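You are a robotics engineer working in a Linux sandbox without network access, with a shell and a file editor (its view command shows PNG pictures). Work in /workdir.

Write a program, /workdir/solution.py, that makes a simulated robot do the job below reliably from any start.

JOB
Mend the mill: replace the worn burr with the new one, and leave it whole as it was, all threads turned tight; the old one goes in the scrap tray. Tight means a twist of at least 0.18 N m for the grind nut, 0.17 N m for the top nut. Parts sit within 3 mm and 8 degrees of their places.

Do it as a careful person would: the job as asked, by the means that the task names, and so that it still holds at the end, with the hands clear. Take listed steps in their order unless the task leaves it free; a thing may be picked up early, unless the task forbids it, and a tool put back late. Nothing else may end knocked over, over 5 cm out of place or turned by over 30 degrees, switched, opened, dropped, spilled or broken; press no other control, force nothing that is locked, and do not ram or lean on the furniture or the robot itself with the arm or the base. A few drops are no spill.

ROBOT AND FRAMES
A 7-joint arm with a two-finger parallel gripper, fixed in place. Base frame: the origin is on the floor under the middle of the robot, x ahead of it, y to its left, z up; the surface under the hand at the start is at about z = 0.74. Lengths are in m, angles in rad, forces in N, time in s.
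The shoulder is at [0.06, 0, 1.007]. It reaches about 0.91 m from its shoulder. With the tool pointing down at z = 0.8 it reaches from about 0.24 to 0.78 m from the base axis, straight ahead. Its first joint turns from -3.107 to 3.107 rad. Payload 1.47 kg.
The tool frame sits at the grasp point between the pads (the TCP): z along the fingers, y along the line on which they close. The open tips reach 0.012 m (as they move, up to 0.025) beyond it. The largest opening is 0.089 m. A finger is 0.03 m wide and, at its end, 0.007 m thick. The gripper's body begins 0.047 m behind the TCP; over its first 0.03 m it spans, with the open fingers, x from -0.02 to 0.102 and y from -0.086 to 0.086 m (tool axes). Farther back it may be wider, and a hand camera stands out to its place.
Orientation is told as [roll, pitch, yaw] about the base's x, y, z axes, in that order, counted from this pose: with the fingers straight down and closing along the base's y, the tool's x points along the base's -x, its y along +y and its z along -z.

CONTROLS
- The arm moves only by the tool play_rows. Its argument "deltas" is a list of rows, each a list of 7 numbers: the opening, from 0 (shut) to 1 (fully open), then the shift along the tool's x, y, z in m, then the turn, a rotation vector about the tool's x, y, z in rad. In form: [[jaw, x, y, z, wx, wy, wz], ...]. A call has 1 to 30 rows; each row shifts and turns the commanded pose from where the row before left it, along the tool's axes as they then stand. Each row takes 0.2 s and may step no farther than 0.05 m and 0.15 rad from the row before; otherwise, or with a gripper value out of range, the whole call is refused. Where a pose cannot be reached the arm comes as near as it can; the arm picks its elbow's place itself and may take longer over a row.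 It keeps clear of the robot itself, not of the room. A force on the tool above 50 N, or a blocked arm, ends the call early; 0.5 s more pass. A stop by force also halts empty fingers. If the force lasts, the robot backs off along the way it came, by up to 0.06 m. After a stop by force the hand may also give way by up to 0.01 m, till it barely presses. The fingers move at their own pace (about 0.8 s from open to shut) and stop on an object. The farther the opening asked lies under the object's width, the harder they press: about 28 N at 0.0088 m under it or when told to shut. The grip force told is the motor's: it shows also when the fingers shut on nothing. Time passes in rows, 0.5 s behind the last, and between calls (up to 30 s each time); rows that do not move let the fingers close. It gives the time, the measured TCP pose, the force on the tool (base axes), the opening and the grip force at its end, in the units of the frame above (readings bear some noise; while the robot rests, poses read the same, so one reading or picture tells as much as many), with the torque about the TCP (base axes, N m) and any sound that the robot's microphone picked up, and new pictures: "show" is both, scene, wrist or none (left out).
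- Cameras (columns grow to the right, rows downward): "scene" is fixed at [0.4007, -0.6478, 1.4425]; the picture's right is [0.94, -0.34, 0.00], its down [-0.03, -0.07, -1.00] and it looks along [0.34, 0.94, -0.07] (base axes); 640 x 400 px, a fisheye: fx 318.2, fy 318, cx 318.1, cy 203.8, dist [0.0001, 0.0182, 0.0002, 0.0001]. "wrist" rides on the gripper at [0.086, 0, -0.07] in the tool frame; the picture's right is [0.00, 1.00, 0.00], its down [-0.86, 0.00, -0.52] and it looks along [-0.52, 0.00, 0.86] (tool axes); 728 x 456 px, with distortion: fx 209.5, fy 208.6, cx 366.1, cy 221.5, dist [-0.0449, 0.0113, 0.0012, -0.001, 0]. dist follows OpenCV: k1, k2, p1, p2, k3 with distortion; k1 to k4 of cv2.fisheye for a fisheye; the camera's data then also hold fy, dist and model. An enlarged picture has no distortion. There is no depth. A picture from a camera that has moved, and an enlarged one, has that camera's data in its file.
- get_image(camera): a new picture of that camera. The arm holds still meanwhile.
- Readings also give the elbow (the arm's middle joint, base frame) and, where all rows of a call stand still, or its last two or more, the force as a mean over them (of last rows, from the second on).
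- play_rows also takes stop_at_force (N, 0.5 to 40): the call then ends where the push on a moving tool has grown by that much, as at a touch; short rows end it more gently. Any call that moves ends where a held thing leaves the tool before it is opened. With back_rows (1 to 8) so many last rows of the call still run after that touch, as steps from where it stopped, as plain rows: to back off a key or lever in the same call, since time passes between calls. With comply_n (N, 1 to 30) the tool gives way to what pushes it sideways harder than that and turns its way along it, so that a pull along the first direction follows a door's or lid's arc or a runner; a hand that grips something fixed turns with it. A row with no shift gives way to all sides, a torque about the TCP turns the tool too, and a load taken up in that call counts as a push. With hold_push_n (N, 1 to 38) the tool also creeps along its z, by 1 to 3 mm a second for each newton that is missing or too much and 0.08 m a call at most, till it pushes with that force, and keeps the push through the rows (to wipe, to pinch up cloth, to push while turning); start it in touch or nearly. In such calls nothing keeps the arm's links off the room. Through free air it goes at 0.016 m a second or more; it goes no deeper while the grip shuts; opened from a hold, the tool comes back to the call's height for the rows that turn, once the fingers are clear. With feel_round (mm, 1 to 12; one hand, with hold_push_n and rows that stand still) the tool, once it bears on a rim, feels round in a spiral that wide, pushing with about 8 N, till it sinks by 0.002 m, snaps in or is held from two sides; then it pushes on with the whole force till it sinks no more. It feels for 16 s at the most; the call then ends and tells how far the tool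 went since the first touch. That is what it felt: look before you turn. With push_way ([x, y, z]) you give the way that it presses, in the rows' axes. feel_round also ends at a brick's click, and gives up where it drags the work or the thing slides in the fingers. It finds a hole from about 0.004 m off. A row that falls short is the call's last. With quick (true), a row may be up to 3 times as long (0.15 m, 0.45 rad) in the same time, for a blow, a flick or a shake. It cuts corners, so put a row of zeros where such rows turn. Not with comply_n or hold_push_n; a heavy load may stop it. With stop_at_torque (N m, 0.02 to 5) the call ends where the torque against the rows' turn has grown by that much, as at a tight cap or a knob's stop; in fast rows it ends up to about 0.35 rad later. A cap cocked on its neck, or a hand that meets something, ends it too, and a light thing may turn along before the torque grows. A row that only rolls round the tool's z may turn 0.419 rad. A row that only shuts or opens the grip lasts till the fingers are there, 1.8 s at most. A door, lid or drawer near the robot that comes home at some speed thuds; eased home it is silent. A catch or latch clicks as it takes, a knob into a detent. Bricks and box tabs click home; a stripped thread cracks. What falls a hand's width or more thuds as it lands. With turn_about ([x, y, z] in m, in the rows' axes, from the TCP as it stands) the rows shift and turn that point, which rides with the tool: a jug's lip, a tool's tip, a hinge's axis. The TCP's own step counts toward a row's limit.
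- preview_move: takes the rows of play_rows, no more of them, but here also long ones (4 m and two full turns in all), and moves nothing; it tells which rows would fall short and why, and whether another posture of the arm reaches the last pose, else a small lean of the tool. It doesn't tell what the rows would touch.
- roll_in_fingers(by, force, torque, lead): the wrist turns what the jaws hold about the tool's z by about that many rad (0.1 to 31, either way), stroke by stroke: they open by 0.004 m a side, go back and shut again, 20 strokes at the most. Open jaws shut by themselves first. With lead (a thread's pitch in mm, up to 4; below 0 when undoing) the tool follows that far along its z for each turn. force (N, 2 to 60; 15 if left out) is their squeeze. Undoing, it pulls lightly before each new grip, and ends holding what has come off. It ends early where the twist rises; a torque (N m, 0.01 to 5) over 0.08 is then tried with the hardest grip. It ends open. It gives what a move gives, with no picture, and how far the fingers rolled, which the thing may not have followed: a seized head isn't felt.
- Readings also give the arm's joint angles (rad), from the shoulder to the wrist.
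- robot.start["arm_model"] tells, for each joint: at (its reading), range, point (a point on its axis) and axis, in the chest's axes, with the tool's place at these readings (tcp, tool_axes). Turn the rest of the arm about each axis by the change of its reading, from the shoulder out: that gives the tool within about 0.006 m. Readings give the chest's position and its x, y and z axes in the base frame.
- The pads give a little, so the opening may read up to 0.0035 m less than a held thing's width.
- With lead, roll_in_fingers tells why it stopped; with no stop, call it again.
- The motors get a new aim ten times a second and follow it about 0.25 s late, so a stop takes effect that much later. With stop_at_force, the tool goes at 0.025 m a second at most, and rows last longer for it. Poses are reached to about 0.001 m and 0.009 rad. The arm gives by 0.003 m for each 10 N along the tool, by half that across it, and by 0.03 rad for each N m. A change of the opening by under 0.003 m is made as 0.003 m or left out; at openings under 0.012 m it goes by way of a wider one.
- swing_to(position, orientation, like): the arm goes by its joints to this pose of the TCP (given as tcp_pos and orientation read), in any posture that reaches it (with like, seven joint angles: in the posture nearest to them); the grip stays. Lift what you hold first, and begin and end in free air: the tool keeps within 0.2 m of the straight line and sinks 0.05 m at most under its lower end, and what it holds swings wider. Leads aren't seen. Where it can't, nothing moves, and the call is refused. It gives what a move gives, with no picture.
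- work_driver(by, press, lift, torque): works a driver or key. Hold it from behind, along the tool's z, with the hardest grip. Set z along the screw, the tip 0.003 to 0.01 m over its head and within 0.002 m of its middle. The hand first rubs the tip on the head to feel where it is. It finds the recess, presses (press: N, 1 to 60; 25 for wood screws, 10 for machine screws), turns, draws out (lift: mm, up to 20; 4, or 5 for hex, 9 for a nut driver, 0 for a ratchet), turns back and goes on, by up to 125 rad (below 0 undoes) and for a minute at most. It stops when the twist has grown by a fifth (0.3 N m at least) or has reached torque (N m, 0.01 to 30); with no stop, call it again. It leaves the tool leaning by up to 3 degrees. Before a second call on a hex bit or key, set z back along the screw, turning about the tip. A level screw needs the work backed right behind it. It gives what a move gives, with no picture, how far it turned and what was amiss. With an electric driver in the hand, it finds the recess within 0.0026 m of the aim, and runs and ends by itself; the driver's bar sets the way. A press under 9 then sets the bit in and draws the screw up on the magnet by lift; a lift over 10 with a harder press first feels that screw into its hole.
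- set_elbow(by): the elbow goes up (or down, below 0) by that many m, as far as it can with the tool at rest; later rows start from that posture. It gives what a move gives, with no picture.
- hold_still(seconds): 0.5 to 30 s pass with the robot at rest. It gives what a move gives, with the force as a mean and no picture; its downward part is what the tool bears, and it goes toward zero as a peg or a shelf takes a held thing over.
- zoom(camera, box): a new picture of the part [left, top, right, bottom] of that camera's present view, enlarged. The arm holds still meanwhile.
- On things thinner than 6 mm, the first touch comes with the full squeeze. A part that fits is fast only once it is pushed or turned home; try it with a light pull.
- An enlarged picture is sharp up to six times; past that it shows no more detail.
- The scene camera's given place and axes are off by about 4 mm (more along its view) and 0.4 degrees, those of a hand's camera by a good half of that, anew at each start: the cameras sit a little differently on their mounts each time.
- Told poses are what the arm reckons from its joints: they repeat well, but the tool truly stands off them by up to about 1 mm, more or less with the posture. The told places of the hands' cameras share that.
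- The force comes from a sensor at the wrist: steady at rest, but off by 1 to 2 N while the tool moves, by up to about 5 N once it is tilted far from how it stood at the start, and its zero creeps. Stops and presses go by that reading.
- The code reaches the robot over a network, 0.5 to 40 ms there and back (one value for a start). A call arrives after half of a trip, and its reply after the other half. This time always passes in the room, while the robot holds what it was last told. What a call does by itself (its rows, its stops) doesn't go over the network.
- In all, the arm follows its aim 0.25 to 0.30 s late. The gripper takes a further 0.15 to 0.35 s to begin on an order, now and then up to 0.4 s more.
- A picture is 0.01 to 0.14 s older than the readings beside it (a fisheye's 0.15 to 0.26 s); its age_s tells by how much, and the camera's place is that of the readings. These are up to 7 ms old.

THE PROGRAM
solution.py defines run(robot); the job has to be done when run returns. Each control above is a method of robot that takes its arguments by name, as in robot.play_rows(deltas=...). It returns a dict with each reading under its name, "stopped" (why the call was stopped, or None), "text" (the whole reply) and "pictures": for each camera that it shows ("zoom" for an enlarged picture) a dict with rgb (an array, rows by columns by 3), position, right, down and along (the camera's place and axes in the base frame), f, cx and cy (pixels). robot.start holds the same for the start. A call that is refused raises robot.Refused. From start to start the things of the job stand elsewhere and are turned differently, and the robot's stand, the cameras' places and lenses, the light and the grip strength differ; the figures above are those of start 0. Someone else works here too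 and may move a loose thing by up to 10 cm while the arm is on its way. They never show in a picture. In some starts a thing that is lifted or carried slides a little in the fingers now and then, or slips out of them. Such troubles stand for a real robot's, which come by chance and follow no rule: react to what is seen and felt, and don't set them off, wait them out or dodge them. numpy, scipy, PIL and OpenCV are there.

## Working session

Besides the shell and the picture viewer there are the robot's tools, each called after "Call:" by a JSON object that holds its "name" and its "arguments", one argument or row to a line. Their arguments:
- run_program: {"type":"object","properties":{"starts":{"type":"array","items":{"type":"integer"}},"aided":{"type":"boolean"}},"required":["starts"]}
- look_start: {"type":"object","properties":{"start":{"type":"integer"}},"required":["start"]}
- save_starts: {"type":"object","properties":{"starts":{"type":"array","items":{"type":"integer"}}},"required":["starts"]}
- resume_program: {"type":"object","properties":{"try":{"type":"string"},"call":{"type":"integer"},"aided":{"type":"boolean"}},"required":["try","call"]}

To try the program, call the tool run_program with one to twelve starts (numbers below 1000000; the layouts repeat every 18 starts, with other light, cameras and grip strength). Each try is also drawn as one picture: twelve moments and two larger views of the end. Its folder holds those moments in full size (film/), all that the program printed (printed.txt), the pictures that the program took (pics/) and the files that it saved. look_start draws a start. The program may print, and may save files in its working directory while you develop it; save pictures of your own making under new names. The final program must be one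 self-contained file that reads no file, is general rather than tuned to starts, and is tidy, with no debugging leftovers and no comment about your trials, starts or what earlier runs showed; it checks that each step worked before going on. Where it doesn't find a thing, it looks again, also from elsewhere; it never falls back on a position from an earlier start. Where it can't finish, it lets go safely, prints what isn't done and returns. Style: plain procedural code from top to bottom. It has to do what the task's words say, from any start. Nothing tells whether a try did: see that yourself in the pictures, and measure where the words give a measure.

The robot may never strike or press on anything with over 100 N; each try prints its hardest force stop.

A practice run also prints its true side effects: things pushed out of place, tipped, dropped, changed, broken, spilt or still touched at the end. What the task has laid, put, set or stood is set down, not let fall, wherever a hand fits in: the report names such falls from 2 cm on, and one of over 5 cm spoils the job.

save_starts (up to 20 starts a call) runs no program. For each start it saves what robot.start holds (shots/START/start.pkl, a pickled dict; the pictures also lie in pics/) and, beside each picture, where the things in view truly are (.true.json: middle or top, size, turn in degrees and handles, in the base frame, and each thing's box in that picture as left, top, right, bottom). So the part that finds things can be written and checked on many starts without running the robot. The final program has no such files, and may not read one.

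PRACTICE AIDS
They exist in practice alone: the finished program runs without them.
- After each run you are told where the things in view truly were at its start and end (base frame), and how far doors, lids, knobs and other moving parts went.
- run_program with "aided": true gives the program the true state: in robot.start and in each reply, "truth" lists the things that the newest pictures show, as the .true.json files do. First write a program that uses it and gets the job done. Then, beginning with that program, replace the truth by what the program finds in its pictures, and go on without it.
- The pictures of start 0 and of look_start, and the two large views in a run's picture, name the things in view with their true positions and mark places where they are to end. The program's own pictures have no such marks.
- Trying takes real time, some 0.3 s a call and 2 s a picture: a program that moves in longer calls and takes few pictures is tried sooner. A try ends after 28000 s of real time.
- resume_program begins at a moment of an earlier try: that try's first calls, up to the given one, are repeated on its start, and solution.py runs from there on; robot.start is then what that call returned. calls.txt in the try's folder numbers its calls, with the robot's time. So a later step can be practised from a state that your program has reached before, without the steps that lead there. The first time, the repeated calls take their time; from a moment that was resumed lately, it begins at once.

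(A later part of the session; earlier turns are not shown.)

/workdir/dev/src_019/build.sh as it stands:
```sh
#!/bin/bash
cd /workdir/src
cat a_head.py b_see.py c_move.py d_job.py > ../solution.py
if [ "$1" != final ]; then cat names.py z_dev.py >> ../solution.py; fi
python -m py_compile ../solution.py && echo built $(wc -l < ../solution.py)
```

```bash
cd /workdir; ls; ls src dev; wc -l src/*.py; cat src/build.sh; cat /tmp/cfg.py
```

```text
__pycache__
dev
pics
runs
shots
solution.py
src
start0
dev:
aided.py
base.py
cases2.py
cr.py
cz.py
ds.py
final_v1.py
g1.py
g10.py
g11.py
g12.py
g2.py
g3.py
g4.py
g5.py
g6.py
g7.py
g8.py
g9.py
lib.py
mont.py
odd.py
sheet.py
solution_aided.py
src_019
src_027
src_028
t.png
t1.py
t10.py
t11.py
t12.py
t2.py
t3.py
t4.py
t5.py
t6.py
t7.py
t8.py
t9.py
tq.py
trace.py
v0.py

src:
a_head.py
b_see.py
b_stray.py
build.sh
c_move.py
d_job.py
names.py
x_break.py
x_drop.py
x_flip.py
x_point.py
x_seat.py
x_seat2.py
x_seat3.py
x_slip.py
x_tight.py
z_dev.py
  234 src/a_head.py
  174 src/b_see.py
  151 src/b_stray.py
  141 src/c_move.py
  835 src/d_job.py
    2 src/names.py
   20 src/x_break.py
   61 src/x_drop.py
   40 src/x_flip.py
   63 src/x_point.py
   51 src/x_seat.py
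   72 src/x_seat2.py
   73 src/x_seat3.py
   37 src/x_slip.py
   50 src/x_tight.py
   82 src/z_dev.py
 2086 total
#!/bin/bash
cd /workdir/src
cat a_head.py b_see.py b_stray.py c_move.py d_job.py > ../solution.py
if [ "$1" != final ]; then cat names.py z_dev.py $1 >> ../solution.py; fi
python -m py_compile ../solution.py && echo built $(wc -l < ../solution.py)

_SEED=1; _TMAX=1400; _PMILL=0.25; _TEND=2100
_P={'top nut':0.4,'crank':0.35,'grind nut':0.45,'bridge':0.4,'new burr':0.5,'worn burr':0.4}
```

```bash
cd /workdir; cat src/a_head.py src/c_move.py
```

```text
"""Mend the coffee mill: strip its shaft, swap the burr and build the mill up again.

Everything is found with the wrist camera: roughly by its colours, then exactly by
its edges. Poses are 4 x 4 matrices in the base frame. The frame of a part has its
origin in the middle of its underside, on the axis of its hole, with z up.
"""
from functools import cache
from itertools import product
from types import SimpleNamespace

import cv2
import numpy as np
from numpy.linalg import inv, norm
from scipy.ndimage import gaussian_filter, gaussian_filter1d, map_coordinates
from scipy.optimize import least_squares, minimize
from scipy.spatial.transform import Rotation

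TABLE = 0.74
RIM = TABLE + 0.125         # the hopper's rim
HOPPER_FLOOR = TABLE + 0.101
SHAFT_TOP = TABLE + 0.182
HOVER = TABLE + 0.29        # height of the empty hand between two places
CARRY = TABLE + 0.20        # height of a held part's underside between two places
SHOULDER = np.array([0.06, 0, 1.007])
REACH = 0.635               # of the wrist from the shoulder, with a margin
FULL_OPENING = 0.089
STROKE = 4.1                # the turn that the wrist gives a nut with one grip
DRAG = 0.15                 # how far the top nut drags the crank round as it is run down
PROBES = 0.0007 * np.array([[0, 0], [1, 0], [-1, 0], [0, 1], [0, -1], [2, 0], [-2, 0],
                            [1, 1], [-1, -1], [1, -1], [-1, 1], [3, 0], [-3, 0]])
SIDES = (0, 1.6, -1.6)      # where the camera stands for one look after another
DOWN = np.diag([1.0, -1.0, -1.0, 1.0])

state = SimpleNamespace()


class Failed(Exception):
    """A step cannot be done."""


class Slipped(Exception):
    """The held part has left the fingers."""


class Covered(Exception):
    """A part has fallen into the hopper, where the bridge keeps the fingers from it."""


# ---------------------------------------------------------------- geometry

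def motion(shift=(0, 0, 0), turn=(0, 0, 0)):
    matrix = np.eye(4)
    matrix[:3, :3] = Rotation.from_rotvec(turn).as_matrix()
    matrix[:3, 3] = shift
    return matrix


def level(xy, z, yaw=0.0):
    return motion([xy[0], xy[1], z], [0, 0, yaw])


def raised(pose, by):
    return motion([0, 0, by]) @ pose


def turned(pose, turn, pivot):
    """The pose turned by a rotation vector about a point, both in the base frame."""
    return motion(pivot, turn) @ motion(-np.asarray(pivot)) @ pose


def transform(pose, points):
    return np.asarray(points) @ pose[:3, :3].T + pose[:3, 3]


def wrap(angle):
    return (angle + np.pi) % (2 * np.pi) - np.pi


def heading(angle):
    return np.array([np.cos(angle), np.sin(angle)])


def yaw_of(pose):
    return np.arctan2(pose[1, 0], pose[0, 0])


def xy_of(pose):
    return pose[:2, 3].copy()


def azimuth(xy):
    return np.arctan2(xy[1] - SHOULDER[1], xy[0] - SHOULDER[0])


def ring(radius, z, count=16, x=0.0):
    """Points of a level circle, each followed by its outward normal."""
    angles = np.arange(count) * 2 * np.pi / count
    normals = np.stack([np.cos(angles), np.sin(angles), 0 * angles], axis=1)
    return np.hstack([normals * radius + [x, 0, z], normals])


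def rails(x0, x1, y, z, count=12):
    """Points of two level lines along x, at +y and -y, with their outward normals."""
    return np.array([[x, side * y, z, 0, side, 0]
                     for side in (1, -1) for x in np.linspace(x0, x1, count)])


def ends(x, y, z, count=4):
    """Points of two level lines across x, at +x and -x, with their outward normals."""
    return rails(-y, y, x, z, count)[:, [1, 0, 2, 4, 3, 5]]


def lathe(*profile, x=0.0):
    """Corners of a convex piece that is round about z, from its radii at some heights."""
    return np.vstack([ring(radius, z, 20, x)[:, :3] for radius, z in profile])


def plate(x0, x1, y, z):
    """Points that cover a level rectangle."""
    return np.array([[x, side, z] for x in np.linspace(x0, x1, int((x1 - x0) / 0.009) + 2)
                     for side in np.linspace(-y, y, int(2 * y / 0.009) + 2)])


def block(x0, x1, y, z0, z1):
    return np.array([[x, side * y, z] for x in (x0, x1) for side in (1, -1) for z in (z0, z1)])


def handle_at(middle, turns, width, depths=(0.012, 0.016, 0.02), lowest=-1):
    """A place where a fallen part can be gripped.

    turns are the ways to close on it, depths how far it may lie beyond the TCP, and
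    lowest is the height on the part that the fingers have to stay over.
    """
    return SimpleNamespace(middle=np.array(middle), turns=turns, width=width, depths=depths,
                           lowest=lowest)


# ---------------------------------------------------------------- the things
# look: colours that points show (weight above 0) or do not show (below 0).
# edges: outlines for the exact fit. seat: height of the underside on the mill.
# hold: height of the TCP over the underside. thread: rise of a nut till it is free.
# twist: the torque that a nut must have. step: one small turn while it is tightened.
# body: convex pieces by colour. handles: for a fallen part, the best first.

MILL_LOOK = [("light", 0.8, ring(0.053, 0, 48)), ("light", -0.8, ring(0.060, 0, 48)),
             ("grey", 0.2, ring(0.045, 0)), ("dark", 0.3, ring(0.068, -0.04, 24)),
             ("wood", 0.4, ring(0.15, -0.125, 24)), ("brass", 0.2, ring(0.008, 0.04, 8))]
RIM_EDGES = ring(0.057, 0, 120)
PINS_LOOK = [("pale", 1, np.vstack([ring(0.001, 0.010, 4, x) for x in (-0.066, 0.066)])),
             ("dark", 1, np.vstack([ring(0.006, 0.006, 8, x) for x in (-0.066, 0.066)])),
             ("dark", 1, np.vstack([rails(x, 1.7 * x, 0.008, 0.006) for x in (-0.03, 0.03)]))]
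PIN_EDGES = np.vstack([ring(0.003, 0.0095, 24, x) for x in (-0.066, 0.066)])
ARM_LOOK = [("brown", 1, ring(0.006, 0.026, 8, 0.086)), ("red", -1, ring(0.006, 0.026, 8, 0.086)),
            ("pale", 1, rails(0.025, 0.065, 0.003, 0.005))]
ARM_EDGES = rails(0.022, 0.068, 0.007, 0.005, 20)
# Only the underside of the grind nut is countersunk; these are its edges when it lies upside down.
COUNTERSUNK_EDGES = np.vstack([ring(0.018, 0.012, 60), ring(0.0061, 0.012, 36)])

MILL_PIECES = [block(-0.078, 0.078, 0.078, -0.125, -0.112), block(-0.012, 0.012, 0.086, -0.1, -0.078),
               block(-0.067, 0.067, 0.067, -0.112, -0.04), block(-0.076, 0.076, 0.012, -0.01, 0),
               lathe((0.05, -0.04), (0.063, 0))]
HOPPER_STEPS = [lathe((0.056 - 0.004 * k, -0.002 - 0.0073 * k)) for k in range(4)]
BURR_PIECES = [lathe((0.017, 0), (0.017, 0.002), (0.0105, 0.015)),
               lathe((0.0105, 0.015), (0.0105, 0.034))]
ANY_WAY = [(0, 0, angle) for angle in np.arange(48) * np.pi / 24]
ACROSS = [(0, 0, 0), (0, 0, np.pi)]
ENDWISE = [(np.pi / 2, 0, 0), (-np.pi / 2, 0, 0)]

TRAY = SimpleNamespace(
    name="scrap tray", symmetry=2,
    body={"red": [block(-0.055, 0.055, 0.004, 0, 0.024) + [0, y, 0] for y in (-0.045, 0.045)]
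          + [block(x - 0.004, x + 0.004, 0.045, 0, 0.024) for x in (-0.055, 0.055)]},
    look=[("red", 1, np.vstack([rails(-0.045, 0.045, 0.037, 0.008), ends(0.047, 0.03, 0.008, 8)])),
          ("red", -1, np.vstack([rails(-0.06, 0.06, 0.054, 0.008), ends(0.064, 0.05, 0.008, 8)]))])
TOP_NUT = SimpleNamespace(
    name="top nut", width=0.025, bore=0.0038, seat=TABLE + 0.171, hold=0.026, symmetry=0,
    pitch=0.001, thread=0.006, twist=0.17, step=0.33,
    body={"brass": [lathe((0.0125, 0), (0.0125, 0.011), (0.009, 0.017), (0.003, 0.019))]},
    handles=[handle_at((0, 0, 0.0055), ANY_WAY, 0.025), handle_at((0, 0, 0.0095), ENDWISE, 0.019)],
    look=[("brass", 1, np.vstack([ring(0.004, 0.010, 6), ring(0.009, 0.010)])),
          ("brass", -0.8, ring(0.017, 0.008)), ("grey", -0.4, ring(0.02, 0.004))],
    edges=ring(0.009, 0.017, 72))
CRANK = SimpleNamespace(
    name="crank", width=0.022, bore=0.0037, seat=TABLE + 0.159, hold=0.0255, symmetry=1, thread=0,
    body={"rust": [lathe((0.005, 0.006), (0.013, 0.022), (0.010, 0.031), (0.003, 0.036), x=0.086)],
          "grey": [lathe((0.011, 0), (0.011, 0.012)), block(0, 0.093, 0.007, 0, 0.005)]},
    handles=[handle_at((0, 0, 0.006), ACROSS, 0.022),
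             handle_at((0.086, 0, 0.022), ANY_WAY, 0.025, lowest=0.006),
             handle_at((0.05, 0, 0.0025), ACROSS, 0.014), handle_at((0, 0, 0.006), ENDWISE, 0.012)],
    look=[("grey", 0.6, np.vstack([ring(0.008, 0.010, 12), rails(0.015, 0.065, 0.003, 0.005)])),
          ("brown", 0.4, ring(0.005, 0.024, 8, 0.086)),
          ("grey", -1, np.vstack([ring(0.017, 0.008)[3:-2], rails(0.025, 0.07, 0.013, 0.005)]))],
    edges=np.vstack([ring(0.011, 0.012, 48), ring(0.0037, 0.012, 24), ARM_EDGES]))
GRIND_NUT = SimpleNamespace(
    name="grind nut", width=0.036, bore=0.0053, seat=TABLE + 0.143, hold=0.0255, symmetry=0,
    pitch=0.0015, thread=0.009, twist=0.18, step=0.11,
    body={"brass": [lathe((0.018, 0), (0.018, 0.012))]},
    handles=[handle_at((0, 0, 0.006), ANY_WAY, 0.036), handle_at((0, 0, 0.006), ENDWISE, 0.012)],
    look=[("brass", 1, np.vstack([ring(0.010, 0.010), ring(0.015, 0.009)])),
          ("brass", -0.8, ring(0.024, 0.006)), ("grey", -0.4, ring(0.026, 0.004))],
    edges=np.vstack([ring(0.018, 0.012, 60), ring(0.00533, 0.012, 36)]))
BRIDGE = SimpleNamespace(
    name="bridge", width=0.022, bore=0.0055, seat=RIM, hold=0.0255, symmetry=2, thread=0,
    body={"iron": [lathe((0.011, 0), (0.011, 0.018)), block(-0.075, 0.075, 0.011, 0, 0.005)]},
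    handles=[handle_at((0, 0, 0.009), ACROSS, 0.022, [0.027]),
             handle_at((0, 0, 0.009), ENDWISE, 0.018, [0.025]),
             *(handle_at((x, 0, 0.004), ACROSS, 0.022, [0.02]) for x in (-0.03, 0.03))],
    look=[("grey", 0.8, rails(-0.071, 0.071, 0.007, 0.005, 16)), ("dark", 0.2, ring(0.005, 0.016)),
          ("grey", -0.6, rails(-0.07, 0.07, 0.018, 0.004)), ("grey", -0.4, ends(0.081, 0.008, 0.004))],
    edges=np.vstack([ring(0.011, 0.018, 36), ring(0.0055, 0.018, 36), ends(0.075, 0.008, 0.005, 8),
                     rails(0.022, 0.072, 0.011, 0.005), rails(-0.072, -0.03, 0.011, 0.005)]))
NEW_BURR = SimpleNamespace(
    name="new burr", width=0.021, bore=0.0055, seat=TABLE + 0.091, hold=0.049, symmetry=0, thread=0,
    body={"grey": BURR_PIECES},
    handles=[handle_at((0, 0, 0.026), ANY_WAY, 0.021, lowest=0.014),
             handle_at((0, 0, 0.012), ANY_WAY, 0.034), handle_at((0, 0, 0.017), ENDWISE, 0.034)],
    look=[("grey", 0.7, ring(0.013, 0.004)), ("pale", 0.3, ring(0.008, 0.034, 8)),
          ("grey", -1, ring(0.025, 0.010))],
    edges=np.vstack([ring(0.0105, 0.034, 60), ring(0.00545, 0.034, 36)]))
WORN_BURR = SimpleNamespace(**{
    **vars(NEW_BURR), "name": "worn burr", "body": {"rust": BURR_PIECES},
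    "look": [("rust", 1, np.vstack([ring(0.013, 0.004), ring(0.008, 0.020, 8)])),
             ("rust", -1, ring(0.025, 0.010))]})
PARTS = [TOP_NUT, CRANK, GRIND_NUT, BRIDGE, WORN_BURR, NEW_BURR]

# In the tool frame: the undersides of the hand's body and camera, and the space that the wrist needs.
PALM = np.vstack([plate(-0.021, 0.021, 0.086, -0.046), plate(0.03, 0.103, 0.022, -0.046),
                  plate(-0.06, 0.04, 0.045, -0.078)])
WRIST = lathe((0.05, -0.12), (0.05, -0.16), *product((0.05, 0.075, 0.1), (-0.2, -0.25, -0.3, -0.35)))
# The tilts that the hand can take at the table.
TILTS = np.array([DOWN @ motion(turn=[0, pitch, 0]) for pitch in np.arange(-10, 24) * 0.05]
                 + [level((0, 0), 0, np.pi / 2) @ DOWN @ motion(turn=[lean, 0, 0])
                    for lean in (-0.9, 0.9)])


# ---------------------------------------------------------------- moving
# The hand's yaw is the way its camera side faces. state.aim is the commanded pose,
# state.held the part in the fingers and state.grip that part's pose in the hand.

def measured():
    pose = motion(state.reading["tcp_pos"])
    pose[:3, :3] = Rotation.from_euler("xyz", state.reading["orientation"]).as_matrix()
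    return pose @ motion(turn=[0, np.pi, 0])


def note(reading):
    """Keep the robot's newest reading, and notice if the held part is gone."""
    state.reading = reading
    part = state.held
    gone = reading["finger_gap"] < 0.007 or "left the tool" in (reading["stopped"] or "")
    if part and state.opening == 0 and gone:
        state.aim = measured()
        part.pose = state.aim @ state.grip
        let_go()
        raise Slipped(f"the {part.name} slipped out of the fingers")


def lean_and_yaw(hand):
    """The hand's lean from straight down, as a rotation vector, and its yaw."""
    axis = np.cross([0, 0, -1], hand[:3, 2])
    lean = axis / max(norm(axis), 1e-9) * np.arctan2(norm(axis), -hand[2, 2])
    return lean, yaw_of(motion(turn=-lean) @ hand)


def stretch(hand):
    """How far the arm has to reach from its shoulder for this pose."""
    wrist = hand[:3, 3] - 0.247 * hand[:3, 2] - SHOULDER
    return np.hypot(wrist @ hand[:3, 2], norm(np.cross(wrist, hand[:3, 2])) - 0.076)


def outward(xy, angle):
    """The rotation vector that swings the fingers away from the robot."""
    return angle * np.array([np.sin(azimuth(xy)), -np.cos(azimuth(xy)), 0])


def within_reach(hand, pivot):
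    """The pose, leant outward about pivot as far as the arm needs to get there."""
    for angle in np.arange(0, 0.8, 0.02):
        leant = turned(hand, outward(pivot, angle), pivot)
        if stretch(leant) < REACH:
            break
    return leant


def play(poses, openings, **stops):
    """Go through the poses, one row each. Returns whether the call was cut short."""
    rows, aim = [], state.aim
    for pose, opening in zip(poses, np.broadcast_to(openings, len(poses))):
        step = inv(aim) @ pose
        # The robot takes rows to four decimals; what is left over goes into the next row.
        row = np.round([*step[:3, 3], *Rotation.from_matrix(step[:3, :3]).as_rotvec()], 4)
        aim = aim @ motion(row[:3], row[3:])
        rows.append([float(opening / FULL_OPENING), *row.tolist()])
        state.opening = opening
    note(state.robot.play_rows(deltas=rows, **stops))
    stopped = bool(state.reading["stopped"])
    if stopped and "stop_at_force" in stops:
        way = aim[:3, 3] - state.aim[:3, 3]
        share = (measured() - state.aim)[:3, 3] @ way / max(way @ way, 1e-12)
        aim = motion(share * way) @ state.aim
    elif stopped:
        aim = measured()
    if norm((aim - measured())[:3, 3]) > 0.006:
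        aim, stopped = measured(), True
    state.aim = aim
    return stopped


def move(target, opening=None, step=0.04, **stops):
    """Go straight to target, turning the way the wrist allows. Returns whether it stopped short."""
    start = state.aim
    (lean0, yaw0), (lean1, yaw1) = lean_and_yaw(start), lean_and_yaw(target)
    wrist = state.reading["joint angles"][6] + wrap(azimuth(xy_of(target)) - azimuth(xy_of(start)))
    turn = wrap(yaw1 - yaw0)
    if abs(turn) > 0.3:
        turn = wrist - wrap(wrist - turn)
    shift = (target - start)[:3, 3]
    count = int(max(norm(shift) / step, np.hypot(turn, norm(lean1 - lean0)) / 0.14)) + 1
    poses = [motion(start[:3, 3] + share * shift, lean0 + share * (lean1 - lean0))
             @ motion(turn=[0, 0, yaw0 + share * turn]) @ DOWN
             for share in np.arange(1, count + 1) / count]
    opening = state.opening if opening is None else opening
    return any(play(poses[k:k + 30], opening, **stops) for k in range(0, count, 30))


def swing(hand):
    """Take this pose with the elbow up and the wrist unwound. Returns whether that was allowed."""
    bearing = azimuth(xy_of(hand))
    angles = Rotation.from_matrix((hand @ motion(turn=[0, np.pi, 0]))[:3, :3]).as_euler("xyz")
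    like = [bearing, 0, 0, 1.5, 0, 1.5, wrap(bearing - lean_and_yaw(hand)[1])]
    try:
        note(state.robot.swing_to(position=hand[:3, 3].tolist(), orientation=angles.tolist(),
                                  like=[float(angle) for angle in like]))
    except state.robot.Refused:
        return False
    state.aim = measured() if state.reading["stopped"] else hand
    return not state.reading["stopped"]


def fly(hand, opening=None):
    """Rise to the height of this pose, then go across to it; gently with a part in the hand."""
    step = 0.02 if state.held else 0.04
    rise = hand[2, 3] - state.aim[2, 3]
    if rise > 0.005:
        above = raised(state.aim, rise)
        move(within_reach(above, above[:3, 3]), step=step)
    move(within_reach(hand, hand[:3, 3]), opening, step)
    if state.reading["stopped"]:
        raise Failed("the arm was stopped on its way")


def hover(xy, yaw, opening=FULL_OPENING):
    """Bring the empty hand high over a place."""
    fly(level(xy, HOVER, yaw) @ DOWN, opening)
    swing(state.aim)


def carry(xy, yaw):
    """Bring the held part upright over a place, clear above the mill."""
    fly(level(xy, CARRY, yaw) @ inv(state.grip))


def rolls(start, angle, sink=0.0, step=0.41):
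    """Poses that roll the hand about its own axis, clockwise as seen from above."""
    count = int(abs(angle) / step - 1e-6) + 1
    return [start @ motion([0, 0, sink * k / count], [0, 0, angle * k / count])
            for k in range(1, count + 1)]


def let_go():
    """Open the fingers a little and draw them back from the held part."""
    part, state.held = state.held, None
    play([state.aim], part.width + 0.014)
    move(state.aim @ motion([0, 0, -0.045]), step=0.02)
```

```bash
cd /workdir; cat src/d_job.py
```

```text
# ---------------------------------------------------------------- finding the mill

def on_axis(z, yaw):
    return level(xy_of(state.mill), z, yaw)


def off_axis(pose):
    return norm(xy_of(pose) - xy_of(state.mill))


def wrist_yaw(wrist):
    """The hand's yaw over the mill with the wrist joint at this angle."""
    return azimuth(xy_of(state.mill)) - wrist


def fit_rim(view, start, reach=0.004):
    return fit(view, RIM_EDGES, start, [0.005, 0.005, 0.005, 1e-4, 1e-4, 1e-6], reach, True)


def find_mill():
    """Look over the table, further and further to the sides, till the hopper shows."""
    ahead = azimuth(xy_of(state.aim))
    for side in (0, 0.7, -0.7, 1.4, -1.4, 2.1, -2.1):
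        way = heading(ahead + side)
        spot = SHOULDER[:2] + 0.45 * way
        lookout = level(spot, TABLE + 0.43, ahead + side) @ DOWN
        if not swing(turned(lookout, outward(spot, 0.35), lookout[:3, 3])):
            continue
        guess, score = match([look()], MILL_LOOK, spot + 0.1 * way, RIM, 0.5, cell=0.003)
        if score > 0.8:
            rim, support = fit_rim(zoom(guess, RIM_EDGES, 0.02), guess, 0.006)
            if support > 0.45:
                state.mill = level(xy_of(rim), RIM)
                return True
    return False


def calibrate(sightings):
    """Find how the camera sits on its mount: the rim is at one place from every side."""
    def mount(values):
        return motion(values[2:5] * 0.003, values[5:] * 0.004)

    def misfit(values):
        rim = [*(xy_of(state.mill) + values[:2] * 0.001), RIM]
        return np.concatenate([(transform(camera @ mount(values), seen) - rim) / 0.0003
                               for camera, seen in sightings] + [values[2:]])

    solution = least_squares(misfit, np.zeros(8))
    if len(sightings) < 3 or abs(solution.fun[:-6]).max() > 5:
        return False
    state.mount = mount(solution.x)
    state.mill = level(xy_of(state.mill) + solution.x[:2] * 0.001, RIM)
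    return True


def study_mill():
    """See the mill and the table round it from four sides. Returns whether all was clear."""
    wide, close, sightings = [], [], []
    for wrist in (-2.3, -0.77, 0.77, 2.3):
        hover(xy_of(state.mill), wrist_yaw(wrist))
        wide.append(look())
        guess, _ = match(wide[-1:], MILL_LOOK, xy_of(state.mill), RIM, 0.13)
        close.append(zoom(guess, RIM_EDGES, 0.04))
        rim, support = fit_rim(close[-1], guess)
        if support > 0.5:
            sightings.append((close[-1].camera, transform(inv(eye_of(close[-1])), rim[:3, 3])))
            state.mill = level(xy_of(rim), RIM)
    if not calibrate(sightings) or not measure_mill_yaw(close, np.arange(0, np.pi, 0.01)):
        return False
    state.crank_angle = crank_angle(close)
    if state.crank_angle is None:
        return False
    for part in PARTS:
        part.pose = home_of(part)
    for thing in (TRAY, NEW_BURR):
        thing.pose, _ = match(wide, thing.look, xy_of(state.mill), TABLE, 0.45,
                              yaws_of(thing)[::4], 0.003)
    return True


def home_of(part):
    """The pose of a part on the whole mill."""
    return on_axis(part.seat, yaw_of(state.mill) + (state.crank_angle if part is CRANK else 0))


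def measure_mill_yaw(views, yaws):
    """Update the mill's yaw from the two pins that carry the bridge, if they show."""
    rough, score = match(views, PINS_LOOK, xy_of(state.mill), RIM, 0, yaws, 0.0007)
    if score > 1.3:
        slack = [0.002, 0.002, 0.002, 1e-4, 1e-4, 0.03]
        fits = [fit(view, np.vstack([RIM_EDGES, PIN_EDGES]), rough, slack, 0.002, True)[0]
                for view in views]
        state.mill = state.mill @ motion(turn=[0, 0, np.median(
            [yaw_of(inv(state.mill) @ pose) for pose in fits])])
    return score > 1.3


def mill_in_place():
    """Measure the mill from where the hand is. If it has moved, follow it and return False."""
    rim, support = fit_rim(zoom(state.mill, RIM_EDGES, 0.02), state.mill)
    if support > 0.3 and off_axis(rim) < 0.003:
        state.mill = level(xy_of(rim), RIM, yaw_of(state.mill))
        return True
    before = state.mill
    for side in (-0.4, 0.4):
        go_over(xy_of(state.mill), side)
        guess, _ = match([look()], MILL_LOOK, xy_of(state.mill), RIM, 0.13)
        view = zoom(guess, RIM_EDGES, 0.02)
        rim, support = fit_rim(view, guess)
        if support > 0.3:
            state.mill = level(xy_of(rim), RIM, yaw_of(state.mill))
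            measure_mill_yaw([view], yaw_of(state.mill) + np.arange(-0.8, 0.8, 0.01))
    for part in PARTS:
        if norm(xy_of(part.pose) - xy_of(before)) < 0.01:
            part.pose = state.mill @ inv(before) @ part.pose
    return False


def crank_angle(views):
    """The angle from the mill's x axis to the arm of the crank on its shaft, or None."""
    rough, score = match(views, ARM_LOOK, xy_of(state.mill), CRANK.seat, 0,
                         np.arange(0, 2 * np.pi, 0.02), 0.001)
    slack = [0.0005, 0.0005, 0.001, 1e-4, 0.01, 0.1]
    pose, support = max((fit(view, ARM_EDGES, rough, slack, 0.004) for view in views),
                        key=lambda found: found[1])
    return yaw_of(inv(state.mill) @ pose) if score > 1.0 and support > 0.4 else None


# ---------------------------------------------------------------- finding loose things

def go_over(spot, side):
    """Bring the hand high over a place, or near it, with the camera so far round to one side."""
    xy = SHOULDER[:2] + np.clip(norm(spot - SHOULDER[:2]), 0.3, 0.68) * heading(azimuth(spot))
    if state.held:
        fly(level(xy, HOVER, azimuth(spot) + side) @ DOWN)
    else:
        hover(xy, azimuth(spot) + side)


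def yaws_of(thing):
    return np.arange(0, 2 * np.pi / thing.symmetry, 0.07) if thing.symmetry else [0.0]


def sight(part, starts, slack):
    """The exact pose of a part that is right side up near one of the starts, or None."""
    view = zoom(starts[0], part.edges, 0.014)
    pose, support = best_fit(view, part.edges, starts, [*slack, 0.1 if part.symmetry else 1e-6])
    upside_down = part is GRIND_NUT and pose[2, 3] < TABLE + 0.01 and not plain_bore(view, pose)
    return pose if support > 0.45 and not upside_down else None


def sight_lying(part, expected):
    starts = [expected @ motion([x, y, 0]) for x in (0, -0.003, 0.003) for y in (0, -0.003, 0.003)]
    return sight(part, starts, [0.005, 0.005, 0.001, 0.005, 0.01])


def sight_on_shaft(part):
    """The pose of a part that is threaded on the shaft, at whatever height, or None."""
    turns = (0, -0.07, 0.07, -0.14, 0.14, -0.21, 0.21) if part.symmetry else (0,)
    starts = [on_axis(part.seat + rise, yaw_of(part.pose) + turn)
              for turn in turns for rise in (0, 0.005, 0.01)]
    pose = sight(part, starts, [0.0005, 0.0005, 0.004, 0.01, 0.03])
    return pose if pose is not None and off_axis(pose) < 0.004 else None


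def sight_on_table(thing, spot):
    """The pose of a thing that stands upright on the table near spot, or None."""
    pose, score = match([look()], thing.look, spot, TABLE, 0.17, yaws_of(thing))
    if score < 0.6:
        return None
    if thing.symmetry == 2 and abs(yaw_of(inv(thing.pose) @ pose)) > np.pi / 2:
        pose = pose @ motion(turn=[0, 0, np.pi])
    return pose if thing is TRAY else sight_lying(thing, pose)


def search_shaft(part):
    """Look for a part on the shaft, from one side after another. Returns whether it is there."""
    for side in (0, 0.8, -0.8):
        hover(xy_of(state.mill), shaft_yaw(part) + side, part.width + 0.014)
        mill_in_place()
        pose = sight_on_shaft(part)
        if pose is not None:
            part.pose = pose
            return True
    return False


def places_round(spot, distances):
    """The spot itself and places in rings round it, as far as the hand can look at them."""
    places = [spot] + [spot + distance * heading(angle)
                       for distance in distances for angle in np.arange(6) * np.pi / 3]
    return [place for place in places if 0.15 < norm(place - SHOULDER[:2]) < 0.95]


def search_from(thing, spot, side):
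    """Look from one side for a thing standing upright near spot. Returns whether it is there."""
    go_over(spot, side)
    pose = sight_on_table(thing, spot)
    if pose is not None:
        thing.pose = pose
    return pose is not None


def search_table(thing):
    """Find an upright thing on the table: first where it is thought to be, then round about."""
    if not any(search_from(thing, spot, side)
               for spot in places_round(xy_of(thing.pose), (0.2, 0.4)) for side in SIDES):
        raise Failed(f"the {thing.name} was not found")


def free_spot(part):
    """A bare place within easy reach, near the mill but well clear of everything."""
    axis = np.arange(-0.6, 0.6, 0.01)
    spots = np.stack(np.meshgrid(axis, axis), axis=-1) + xy_of(state.mill)
    free = bare(np.dstack([spots, np.full(spots.shape[:2], TABLE)]), state.surveys)
    room = cv2.distanceTransform(free.astype(np.uint8), cv2.DIST_L2, 5) * 0.01
    for other in PARTS + [TRAY]:
        if other is not part:
            for point in transform(other.pose, other.look[0][2][:, :3]):
                room = np.minimum(room, norm(spots - point[:2], axis=-1))
    from_mill = norm(spots - xy_of(state.mill), axis=-1)
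    from_robot = norm(spots - SHOULDER[:2], axis=-1)
    merit = np.minimum(room, 0.13) - 0.1 * from_mill
    merit[(from_mill < 0.24) | (from_robot < 0.3) | (from_robot > 0.6)] = -1
    best = np.unravel_index(merit.argmax(), merit.shape)
    if room[best] < 0.06:
        raise Failed(f"there is no room on the table for the {part.name}")
    return spots[best]


# ---------------------------------------------------------------- picking up and setting down

def grip_of(part, turn=0.0, pitch=0.0):
    """The part's pose in the hand for a grip from above, pitched about the closing line."""
    return (motion([0, 0, 0.02], [0, pitch, 0])
            @ motion([0, 0, part.hold - 0.02 + 0.012 * abs(np.sin(pitch))])
            @ DOWN @ motion(turn=[0, 0, turn]))


def measure_grip():
    """Update how the held part sits in the fingers, where it may have slid."""
    slides = [(0, 0), (0, 0.004), (0, -0.004), (0, 0.008), (0.005, 0), (-0.005, 0)]
    starts = [state.aim @ motion([x, 0, z]) @ state.grip for x, z in slides]
    pose = sight(state.held, starts, [0.004, 0.004, 0.004, 0.02, 0.02])
    if pose is not None:
        state.grip = inv(measured()) @ pose
        state.held.pose = pose
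    return pose is not None


def close_on(part, grip):
    """Shut the fingers. Returns whether they hold the part; if not, they draw back."""
    play([state.aim], 0)
    state.held, state.grip = part, grip
    if abs(state.reading["finger_gap"] - part.width) < 0.003 and measure_grip():
        return True
    let_go()
    return False


def room_round(hands):
    """For each pose, the share of the hand's body and of the space round it that is seen free."""
    body = np.vstack([PALM[::5], PALM[2::5] * [1.3, 1.3, 0.8]])
    return bare(np.array([transform(hand, body) for hand in hands]), state.surveys).mean(axis=1)


def allowed(hand):
    """Whether the arm reaches this pose with the hand's body clear of the table."""
    return stretch(hand) < REACH and transform(hand, PALM)[:, 2].min() > TABLE + 0.012


def standing(part):
    return level(xy_of(part.pose), TABLE, yaw_of(part.pose))


def choose_grip(part):
    """Of the grips in reach of a part on the table, the one that leaves the hand most room."""
    turns = (0, np.pi) if part.symmetry else np.arange(24) * np.pi / 12
    choices = [(turn, pitch) for turn in turns for pitch in np.arange(-12, 13) * 0.05
               if allowed(standing(part) @ inv(grip_of(part, turn, pitch)))]
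    if not choices:
        raise Failed(f"the {part.name} is out of reach")
    least = min(abs(pitch) for _, pitch in choices)
    grips = [grip_of(part, turn, pitch) for turn, pitch in choices if abs(pitch) < 1.5 * least + 0.01]
    hands = [standing(part) @ inv(grip) for grip in grips]
    fingers = np.array([[x, side * (part.width / 2 + y), 0.02]
                        for x in (-0.012, 0, 0.012) for y in (0.012, 0.02) for side in (1, -1)])
    room = room_round(hands) + 0.5 * bare(np.array([transform(hand, fingers) for hand in hands]),
                                          state.surveys[-1:]).mean(axis=1)
    winding = np.array([abs(wrap(azimuth(xy_of(hand)) - yaw_of(hand))) for hand in hands])
    return grips[(room - 0.01 * winding).argmax()]


def pick_up(part):
    """Take a part from the table, watching it till the fingers are round it.

    Returns whether it is held, and upright in the hand.
    """
    grip = choose_grip(part)
    hand = standing(part) @ inv(grip)
    hover(xy_of(hand), lean_and_yaw(hand)[1], part.width + 0.02)
    above = raised(hand, 0.045)
    if move(within_reach(raised(above, 0.08), above[:3, 3])) or move(above):
        return False
    seen = sight_lying(part, part.pose)
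    if seen is None:
        return False
    part.pose = seen
    hand = standing(part) @ inv(grip)
    move(raised(hand, 0.04))
    move(hand, step=0.005, stop_at_force=5)
    if state.aim[2, 3] > hand[2, 3] + 0.003 or sight_lying(part, part.pose) is None:
        move(above, step=0.02)
        return False
    if not close_on(part, grip):
        return False
    move(raised(state.aim, 0.04), step=0.012)
    if grip[2, 2] > -0.9999:
        park(part)
    return state.held is part


def set_down(xy, z):
    """Carry the held part to a place, lower it till it touches, and let go."""
    part = state.held
    yaw = yaw_of(state.aim @ state.grip)
    if not part.symmetry:
        yaw += azimuth(xy) - lean_and_yaw(state.aim)[1]
    carry(xy, yaw)
    measure_grip()
    hand = within_reach(level(xy, z, yaw) @ inv(state.grip), [*xy, z])
    move(within_reach(raised(hand, 0.1), hand[:3, 3] + [0, 0, 0.1]), step=0.02)
    move(raised(hand, 0.03), step=0.02)
    move(raised(hand, -0.015), step=0.004, stop_at_force=3)
    part.pose = measured() @ state.grip
    let_go()


def park(part):
    """Set the held part down on a free spot of the table."""
    set_down(free_spot(part), TABLE)
    return True


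def in_tray(burr):
    """Look whether the burr is in the scrap tray."""
    search_table(TRAY)
    pose, score = match([look()], burr.look, xy_of(TRAY.pose), TABLE + 0.004, 0.035)
    return score > 0.35 and (abs((inv(TRAY.pose) @ pose)[:2, 3]) < [0.05, 0.04]).all()


def scrap(burr):
    """Stand the held burr in the scrap tray. Returns whether it is seen there afterwards."""
    search_table(TRAY)
    set_down(xy_of(TRAY.pose), TABLE + 0.004)
    return in_tray(burr)


# ---------------------------------------------------------------- recovering a fallen part

def from_three_sides(spot, take_picture):
    views = []
    for side in (-2.1, 0, 2.1):
        go_over(spot, side)
        views.append(take_picture())
    return views


def inspect(part, spots, anchor):
    """Look closely for a part near the spots. Returns its likeliest pose and how well it shows."""
< truncated lines 372-449 >
...             choices.append((best_tilt(part, grip)[1] - cost, grip, handle))
    room = room_round([part.pose @ inv(grip) for _, grip, _ in choices])
    return sorted([(merit + 0.5 * free - 8 * (abs(x) + z), motion([x, 0, z]) @ grip, handle)
                   for (merit, grip, handle), free in zip(choices, room)
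                   for x in (-0.01, -0.005, 0, 0.005, 0.01) for z in handle.depths],
                  key=lambda choice: -choice[0])


def plan_grip(part):
    """The best grip on a fallen part, the width that it closes on, and the room round the hand.

    Grips like those that have just missed count for less.
    """
    heights, best, plan = relief(part), -np.inf, None
    for merit, grip, handle in grips_by_merit(part):
        if merit < best:
            break
        hand, fingers = part.pose @ inv(grip), finger_points(handle.width)
        if stretch(hand) < REACH and transform(inv(grip), fingers)[:, 2].min() > handle.lowest:
            room = clearance(transform(hand, np.vstack([fingers, PALM, WRIST])), heights)
            merit += 300 * min(room - 0.001, 0)
            merit -= 2 * sum(norm(hand - missed) < 0.35 for missed in state.missed)
            if merit > best:
                best, plan = merit, (grip, handle.width, room)
    if plan is None:
        raise Failed(f"the {part.name} is out of reach")
    return plan


def take_fallen(part):
    """Grip a part as it lies and lift it. Returns whether it is held."""
    grip, width, room = plan_grip(part)
    if room < 0 and off_axis(part.pose) < 0.06 and BRIDGE.place == "mill" and part is not BRIDGE:
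        raise Covered
    hand = part.pose @ inv(grip)
    hover(xy_of(hand), lean_and_yaw(hand)[1], width + 0.012)
    fly(raised(hand, HOVER - hand[2, 3]))
    move(within_reach(raised(hand, 0.12), hand[:3, 3] + [0, 0, 0.12]))
    move(raised(hand, 0.05), step=0.02)
    if move(hand, step=0.004, stop_at_force=4):
        move(raised(state.aim, 0.001))
    if state.aim[2, 3] < hand[2, 3] + 0.008:
        play([state.aim], 0)
        if 0.008 < state.reading["finger_gap"] < width + 0.004:
            state.held, state.grip = part, inv(measured()) @ part.pose
            if not move(raised(state.aim, 0.04), step=0.005, stop_at_force=5):
                state.missed = []
                return True
    state.held = None
    state.missed.append(hand)
    play([state.aim], width + 0.012)
    return False


def set_upright(part):
    """Set the held part on a free spot, as nearly upright as the hand can be tilted.

    The fingers point sideways from the robot, which keeps the wrist off the table.
    """
    spot, heights = free_spot(part), relief(part)
    tilt, _ = best_tilt(part, state.grip)
    below = np.vstack([corners_of(part, state.grip), finger_points(part.width)])
    tilt = raised(tilt, TABLE - transform(tilt, below)[:, 2].min())
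    middle = transform(tilt @ state.grip, middle_of(pieces_of(part)))
    hands = [level(spot, 0, azimuth(spot) + side) @ level(-middle, 0) @ tilt
             for side in (1.6, -1.6, 1.25, -1.25, 1.95, -1.95)]
    arm = np.vstack([below[::5], PALM[::5], WRIST])
    hand = max(hands, key=lambda hand: bare(transform(raised(hand, 0.01), arm), state.surveys).mean()
               + 20 * min(clearance(transform(hand, arm), heights), -0.002)
               + 3 * min(off_axis(hand @ motion([0, 0, -0.25])), 0.3) - (stretch(hand) > REACH))
    fly(raised(hand, HOVER - hand[2, 3]))
    move(raised(hand, 0.04), step=0.02)
    move(raised(hand, -0.005), step=0.003, stop_at_force=3)
    move(raised(state.aim, 0.002))
    part.pose = measured() @ state.grip
    let_go()


def recover(part):
    """Find a part that is not standing where it should, and stand it on a free spot."""
    part.pose = find_fallen(part)
    if take_fallen(part):
        set_upright(part)


# ---------------------------------------------------------------- taking parts off the shaft

def shaft_yaw(part):
    """The hand's yaw for taking a part off the shaft."""
    if part.thread:
        return wrist_yaw(STROKE / 2)
    if part is CRANK:
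        return yaw_of(part.pose)
    return min((yaw_of(part.pose), yaw_of(part.pose) + np.pi),
               key=lambda yaw: abs(wrap(wrist_yaw(0) - yaw)))


def grip_on_shaft(part):
    """Come down round a part on the shaft and grip it. Returns whether it is held."""
    yaw = shaft_yaw(part)
    z = part.seat if part.pose[2, 3] < part.seat + 0.004 else part.pose[2, 3]
    grip = grip_of(part, yaw_of(part.pose) - yaw if part.symmetry else 0)
    high = max(SHAFT_TOP + 0.04, z + part.hold + 0.03)
    fly(on_axis(high, yaw) @ DOWN, part.width + 0.014)
    if not mill_in_place():
        return False
    state.idle = state.reading
    move(on_axis(high, yaw) @ DOWN)
    move(on_axis(z + part.hold, yaw) @ DOWN, step=0.005, stop_at_force=5)
    return state.aim[2, 3] < z + part.hold + 0.002 and close_on(part, grip)


def regrip(nut, wrist):
    """Open, turn the wrist back to this angle and grip the nut anew."""
    turn = wrist - wrap(wrist_yaw(0) - yaw_of(state.aim))
    height = np.clip(nut.pose[2, 3], nut.seat, nut.seat + nut.thread + 0.002)
    play([state.aim], nut.width + 0.011)
    move(on_axis(height + nut.hold, yaw_of(state.aim)) @ DOWN)
    state.idle = state.reading
    poses = rolls(state.aim, turn)
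    play(poses + poses[-1:], [state.opening] * len(poses) + [0])
    state.grip = grip_of(nut)


def comes_free():
    """Pull lightly, bit by bit; if the held nut resists, go back."""
    start = state.aim
    for rise in (0.002, 0.0035, 0.005):
        play([raised(start, rise)] * 3, 0)
        if state.reading["force"][2] < state.idle["force"][2] - 2.5:
            play([start], 0)
            return False
    return True


def unscrew(nut):
    """Turn the held nut up its thread. Returns whether it has come free."""
    for _ in range(20):
        play(rolls(state.aim, -STROKE, -nut.pitch * STROKE / (2 * np.pi)), 0)
        seen = measure_grip()
        if (not seen or nut.pose[2, 3] > nut.seat + nut.thread - 0.0015) and comes_free():
            return True
        regrip(nut, STROKE / 2)
    return False


def lift_off():
    """Draw the held part up over the shaft's tip. Returns whether it came."""
    for _ in range(3):
        rise = SHAFT_TOP + 0.012 - (state.aim @ state.grip)[2, 3]
        if not move(raised(state.aim, max(rise, 0.002)), step=0.005, stop_at_force=5):
            return True
    return False


def take_off(part):
    """Take the uppermost part off the shaft. Returns whether it is held and clear."""
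    if not grip_on_shaft(part):
        return False
    if (not part.thread or unscrew(part)) and lift_off():
        return True
    let_go()
    return False


def fetch(part):
    """Get a part into the fingers: from the shaft, from the table or from where it fell."""
    for _ in range(8):
        if off_axis(part.pose) < 0.05 and search_shaft(part):
            if take_off(part):
                return
        elif any(search_from(part, xy_of(part.pose), side) and pick_up(part) for side in SIDES):
            return
        else:
            recover(part)
    raise Failed(f"the {part.name} could not be taken")


# ---------------------------------------------------------------- putting parts on the shaft

def feel_down(yaw, landing):
    """Lower the held part over the shaft; where it catches, try again a little to each side.

    Returns whether it got down to the height of landing.
    """
    place, probe = on_axis(SHAFT_TOP + 0.003, yaw), 0
    while probe < len(PROBES):
        xy = xy_of(place) + state.aim[:2, :2] @ PROBES[probe]
        move(level(xy, place[2, 3], yaw) @ inv(state.grip))
        move(level(xy, landing - 0.004, yaw) @ inv(state.grip), step=0.0012, stop_at_force=4)
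        reached = (measured() @ state.grip)[2, 3]
        if reached < landing + 0.002:
            return True
        probe += 1
        if reached < place[2, 3] - 0.006:
            place, probe = level(xy, reached + 0.003, yaw), 0
    return False


def put_on(part):
    """Bring the held part onto the shaft, down to its seat or to the start of its thread.

    Returns whether it got there.
    """
    for _ in range(3):
        if part.symmetry:
            yaw = yaw_of(home_of(part)) + (DRAG if part is CRANK else 0)
        else:
            hand_yaw = wrist_yaw(-STROKE / 2 if part.thread else 0)
            yaw = hand_yaw + yaw_of(DOWN @ state.grip)
        carry(xy_of(state.mill), yaw)
        if not mill_in_place():
            continue
        measure_grip()
        if feel_down(yaw, part.seat + part.thread):
            part.pose = measured() @ state.grip
            return True
        lift_off()
    return False


def tighten(nut):
    """Turn on in steps till the twist has twice been well over what is asked.

    Returns whether it has.
    """
    regrip(nut, -STROKE / 2)
    firm = 0
    for _ in range(12):
        play(rolls(state.aim, nut.step), 0)
        firm += state.reading["torque"][2] - state.idle["torque"][2] > nut.twist + 0.05
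        if firm == 2:
            return True
    return False


def start_thread(nut):
    """Press the held nut lightly and turn it about the shaft, however it sits in the fingers."""
    start, lead = raised(state.aim, -0.0015), nut.pitch * STROKE / (2 * np.pi)
    play([raised(turned(start, [0, 0, -STROKE * share], state.mill[:3, 3]), -lead * share)
          for share in np.linspace(0, 1, 30)], 0, stop_at_torque=0.15)
    measure_grip()


def run_down(nut):
    """Screw the held nut down to its seat. Returns whether it is tight there."""
    for _ in range(20):
        left = nut.pose[2, 3] - nut.seat
        sink = nut.pitch * STROKE / (2 * np.pi) + (0.001 if left > nut.thread - 0.001 else 0)
        regrip(nut, -STROKE / 2)
        stopped = play(rolls(state.aim, STROKE, sink, 0.41 if left > 0.002 else 0.2), 0,
                       stop_at_torque=0.12)
        measure_grip()
        if stopped and nut.pose[2, 3] < nut.seat + 0.0015 and tighten(nut):
            return True
    return False


def seated(part):
    """Look whether a part sits on the mill where it belongs."""
    if not search_shaft(part):
        return False
    error = inv(home_of(part)) @ part.pose
    return norm(error[:3, 3]) < 0.004 and (part is not BRIDGE or abs(yaw_of(error)) < 0.1)


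def refit(part):
    """Fit the held part to the mill. Returns whether it sits as it should."""
    if not put_on(part):
        park(part)
        return False
    tight = True
    if part.thread:
        start_thread(part)
        tight = run_down(part)
    let_go()
    return tight and seated(part)


def crank_error():
    """How far the crank is turned from the way it pointed at first."""
    for side in (0, 0.5, -0.5, 1.0):
        hover(xy_of(state.mill), yaw_of(home_of(CRANK)) + side)
        if mill_in_place():
            angle = crank_angle([zoom(state.mill, RIM_EDGES, 0.05)])
            if angle is not None:
                return wrap(angle - state.crank_angle)
    raise Failed("the crank is not seen on the mill")


def grip_top_nut():
    if not any(search_shaft(TOP_NUT) and grip_on_shaft(TOP_NUT) for _ in range(4)):
        raise Failed("the top nut could not be gripped")


def nudge_crank(start, end):
    """Take the crank by its arm and turn it from one angle to another, counted from its place."""
    poses = [on_axis(CRANK.seat + 0.022, yaw_of(home_of(CRANK)) + angle)
             @ motion([0.047, 0, 0]) @ DOWN for angle in np.linspace(start, end, 8)]
    move(raised(poses[0], 0.05), 0.035)
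    if not move(poses[0], step=0.005, stop_at_force=5):
        play(poses[:1], 0)
        play(poses, 0)
        play(poses[-1:], 0.035)


def point_crank():
    """While the top nut has dragged the crank askew, turn it back and tighten the nut anew."""
    for _ in range(6):
        error = crank_error()
        if abs(error) < 0.055:
            return
        nudge_crank(error, DRAG / 3)
        grip_top_nut()
        # A nut that has caught on the crank feels tight too early; a short turn back frees it.
        play(rolls(state.aim, -0.5), 0)
        tight = tighten(TOP_NUT) or run_down(TOP_NUT)
        let_go()
        if not tight:
            raise Failed("the top nut does not get tight")
    if abs(crank_error()) > 0.13:
        raise Failed("the crank does not stay the way it pointed")


# ---------------------------------------------------------------- the job

def steps_left():
    """What is still to do. The mill is stripped while something inside it has to come out."""
    inside = [(part, park) for part in PARTS if part.place == "hopper"]
    if WORN_BURR.place != "tray":
        inside.append((WORN_BURR, scrap))
    covers = [TOP_NUT, CRANK, GRIND_NUT, BRIDGE]
    return ([(part, park) for part in covers if part.place == "mill" and inside] + inside
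            + [(part, refit) for part in [NEW_BURR] + covers[::-1] if part.place != "mill" or inside])


def handle(part, step):
    """Fetch a part and do a step with it, over again if it slips or the step goes wrong."""
    for _ in range(8):
        try:
            fetch(part)
            done = step(part)
        except Slipped as slip:
            print(f"{slip}; looking for it")
            done = step is scrap and in_tray(part)
        except Covered:
            part.place = "hopper"
            return
        if done:
            part.place = {park: "table", scrap: "tray", refit: "mill"}[step]
            return
    raise Failed(f"the {part.name} does not stay where it is put")


def withdraw():
    """Leave nothing in the fingers and take the hand up, clear of everything."""
    try:
        if state.held and off_axis(state.aim) < 0.01 and state.aim[2, 3] < CARRY:
            let_go()
        elif state.held:
            park(state.held)
        fly(raised(state.aim, max(HOVER - state.aim[2, 3], 0)), FULL_OPENING)
    except (Failed, Slipped, state.robot.Refused) as trouble:
        print(f"the hand could not withdraw: {trouble}")


def run(robot):
    state.robot, state.reading = robot, robot.start
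    state.aim, state.opening, state.held = measured(), FULL_OPENING, None
    state.mount, state.surveys, state.missed = np.eye(4), [], []
    state.lens = view_of(robot.start["pictures"]["wrist"])
    state.lens.camera = inv(measured()) @ state.lens.camera
    for part in PARTS:
        part.place = "table" if part is NEW_BURR else "mill"
    try:
        if not any(find_mill() and study_mill() for _ in range(3)):
            raise Failed("the mill was not found")
        search_table(NEW_BURR)
        while steps_left():
            handle(*steps_left()[0])
        point_crank()
        print("The mill is mended.")
    except (Failed, Slipped, robot.Refused) as trouble:
        print(f"Stopped: {trouble}.")
        for part, step in steps_left():
            print(f"Not done: {step.__name__} the {part.name}")
    withdraw()
```

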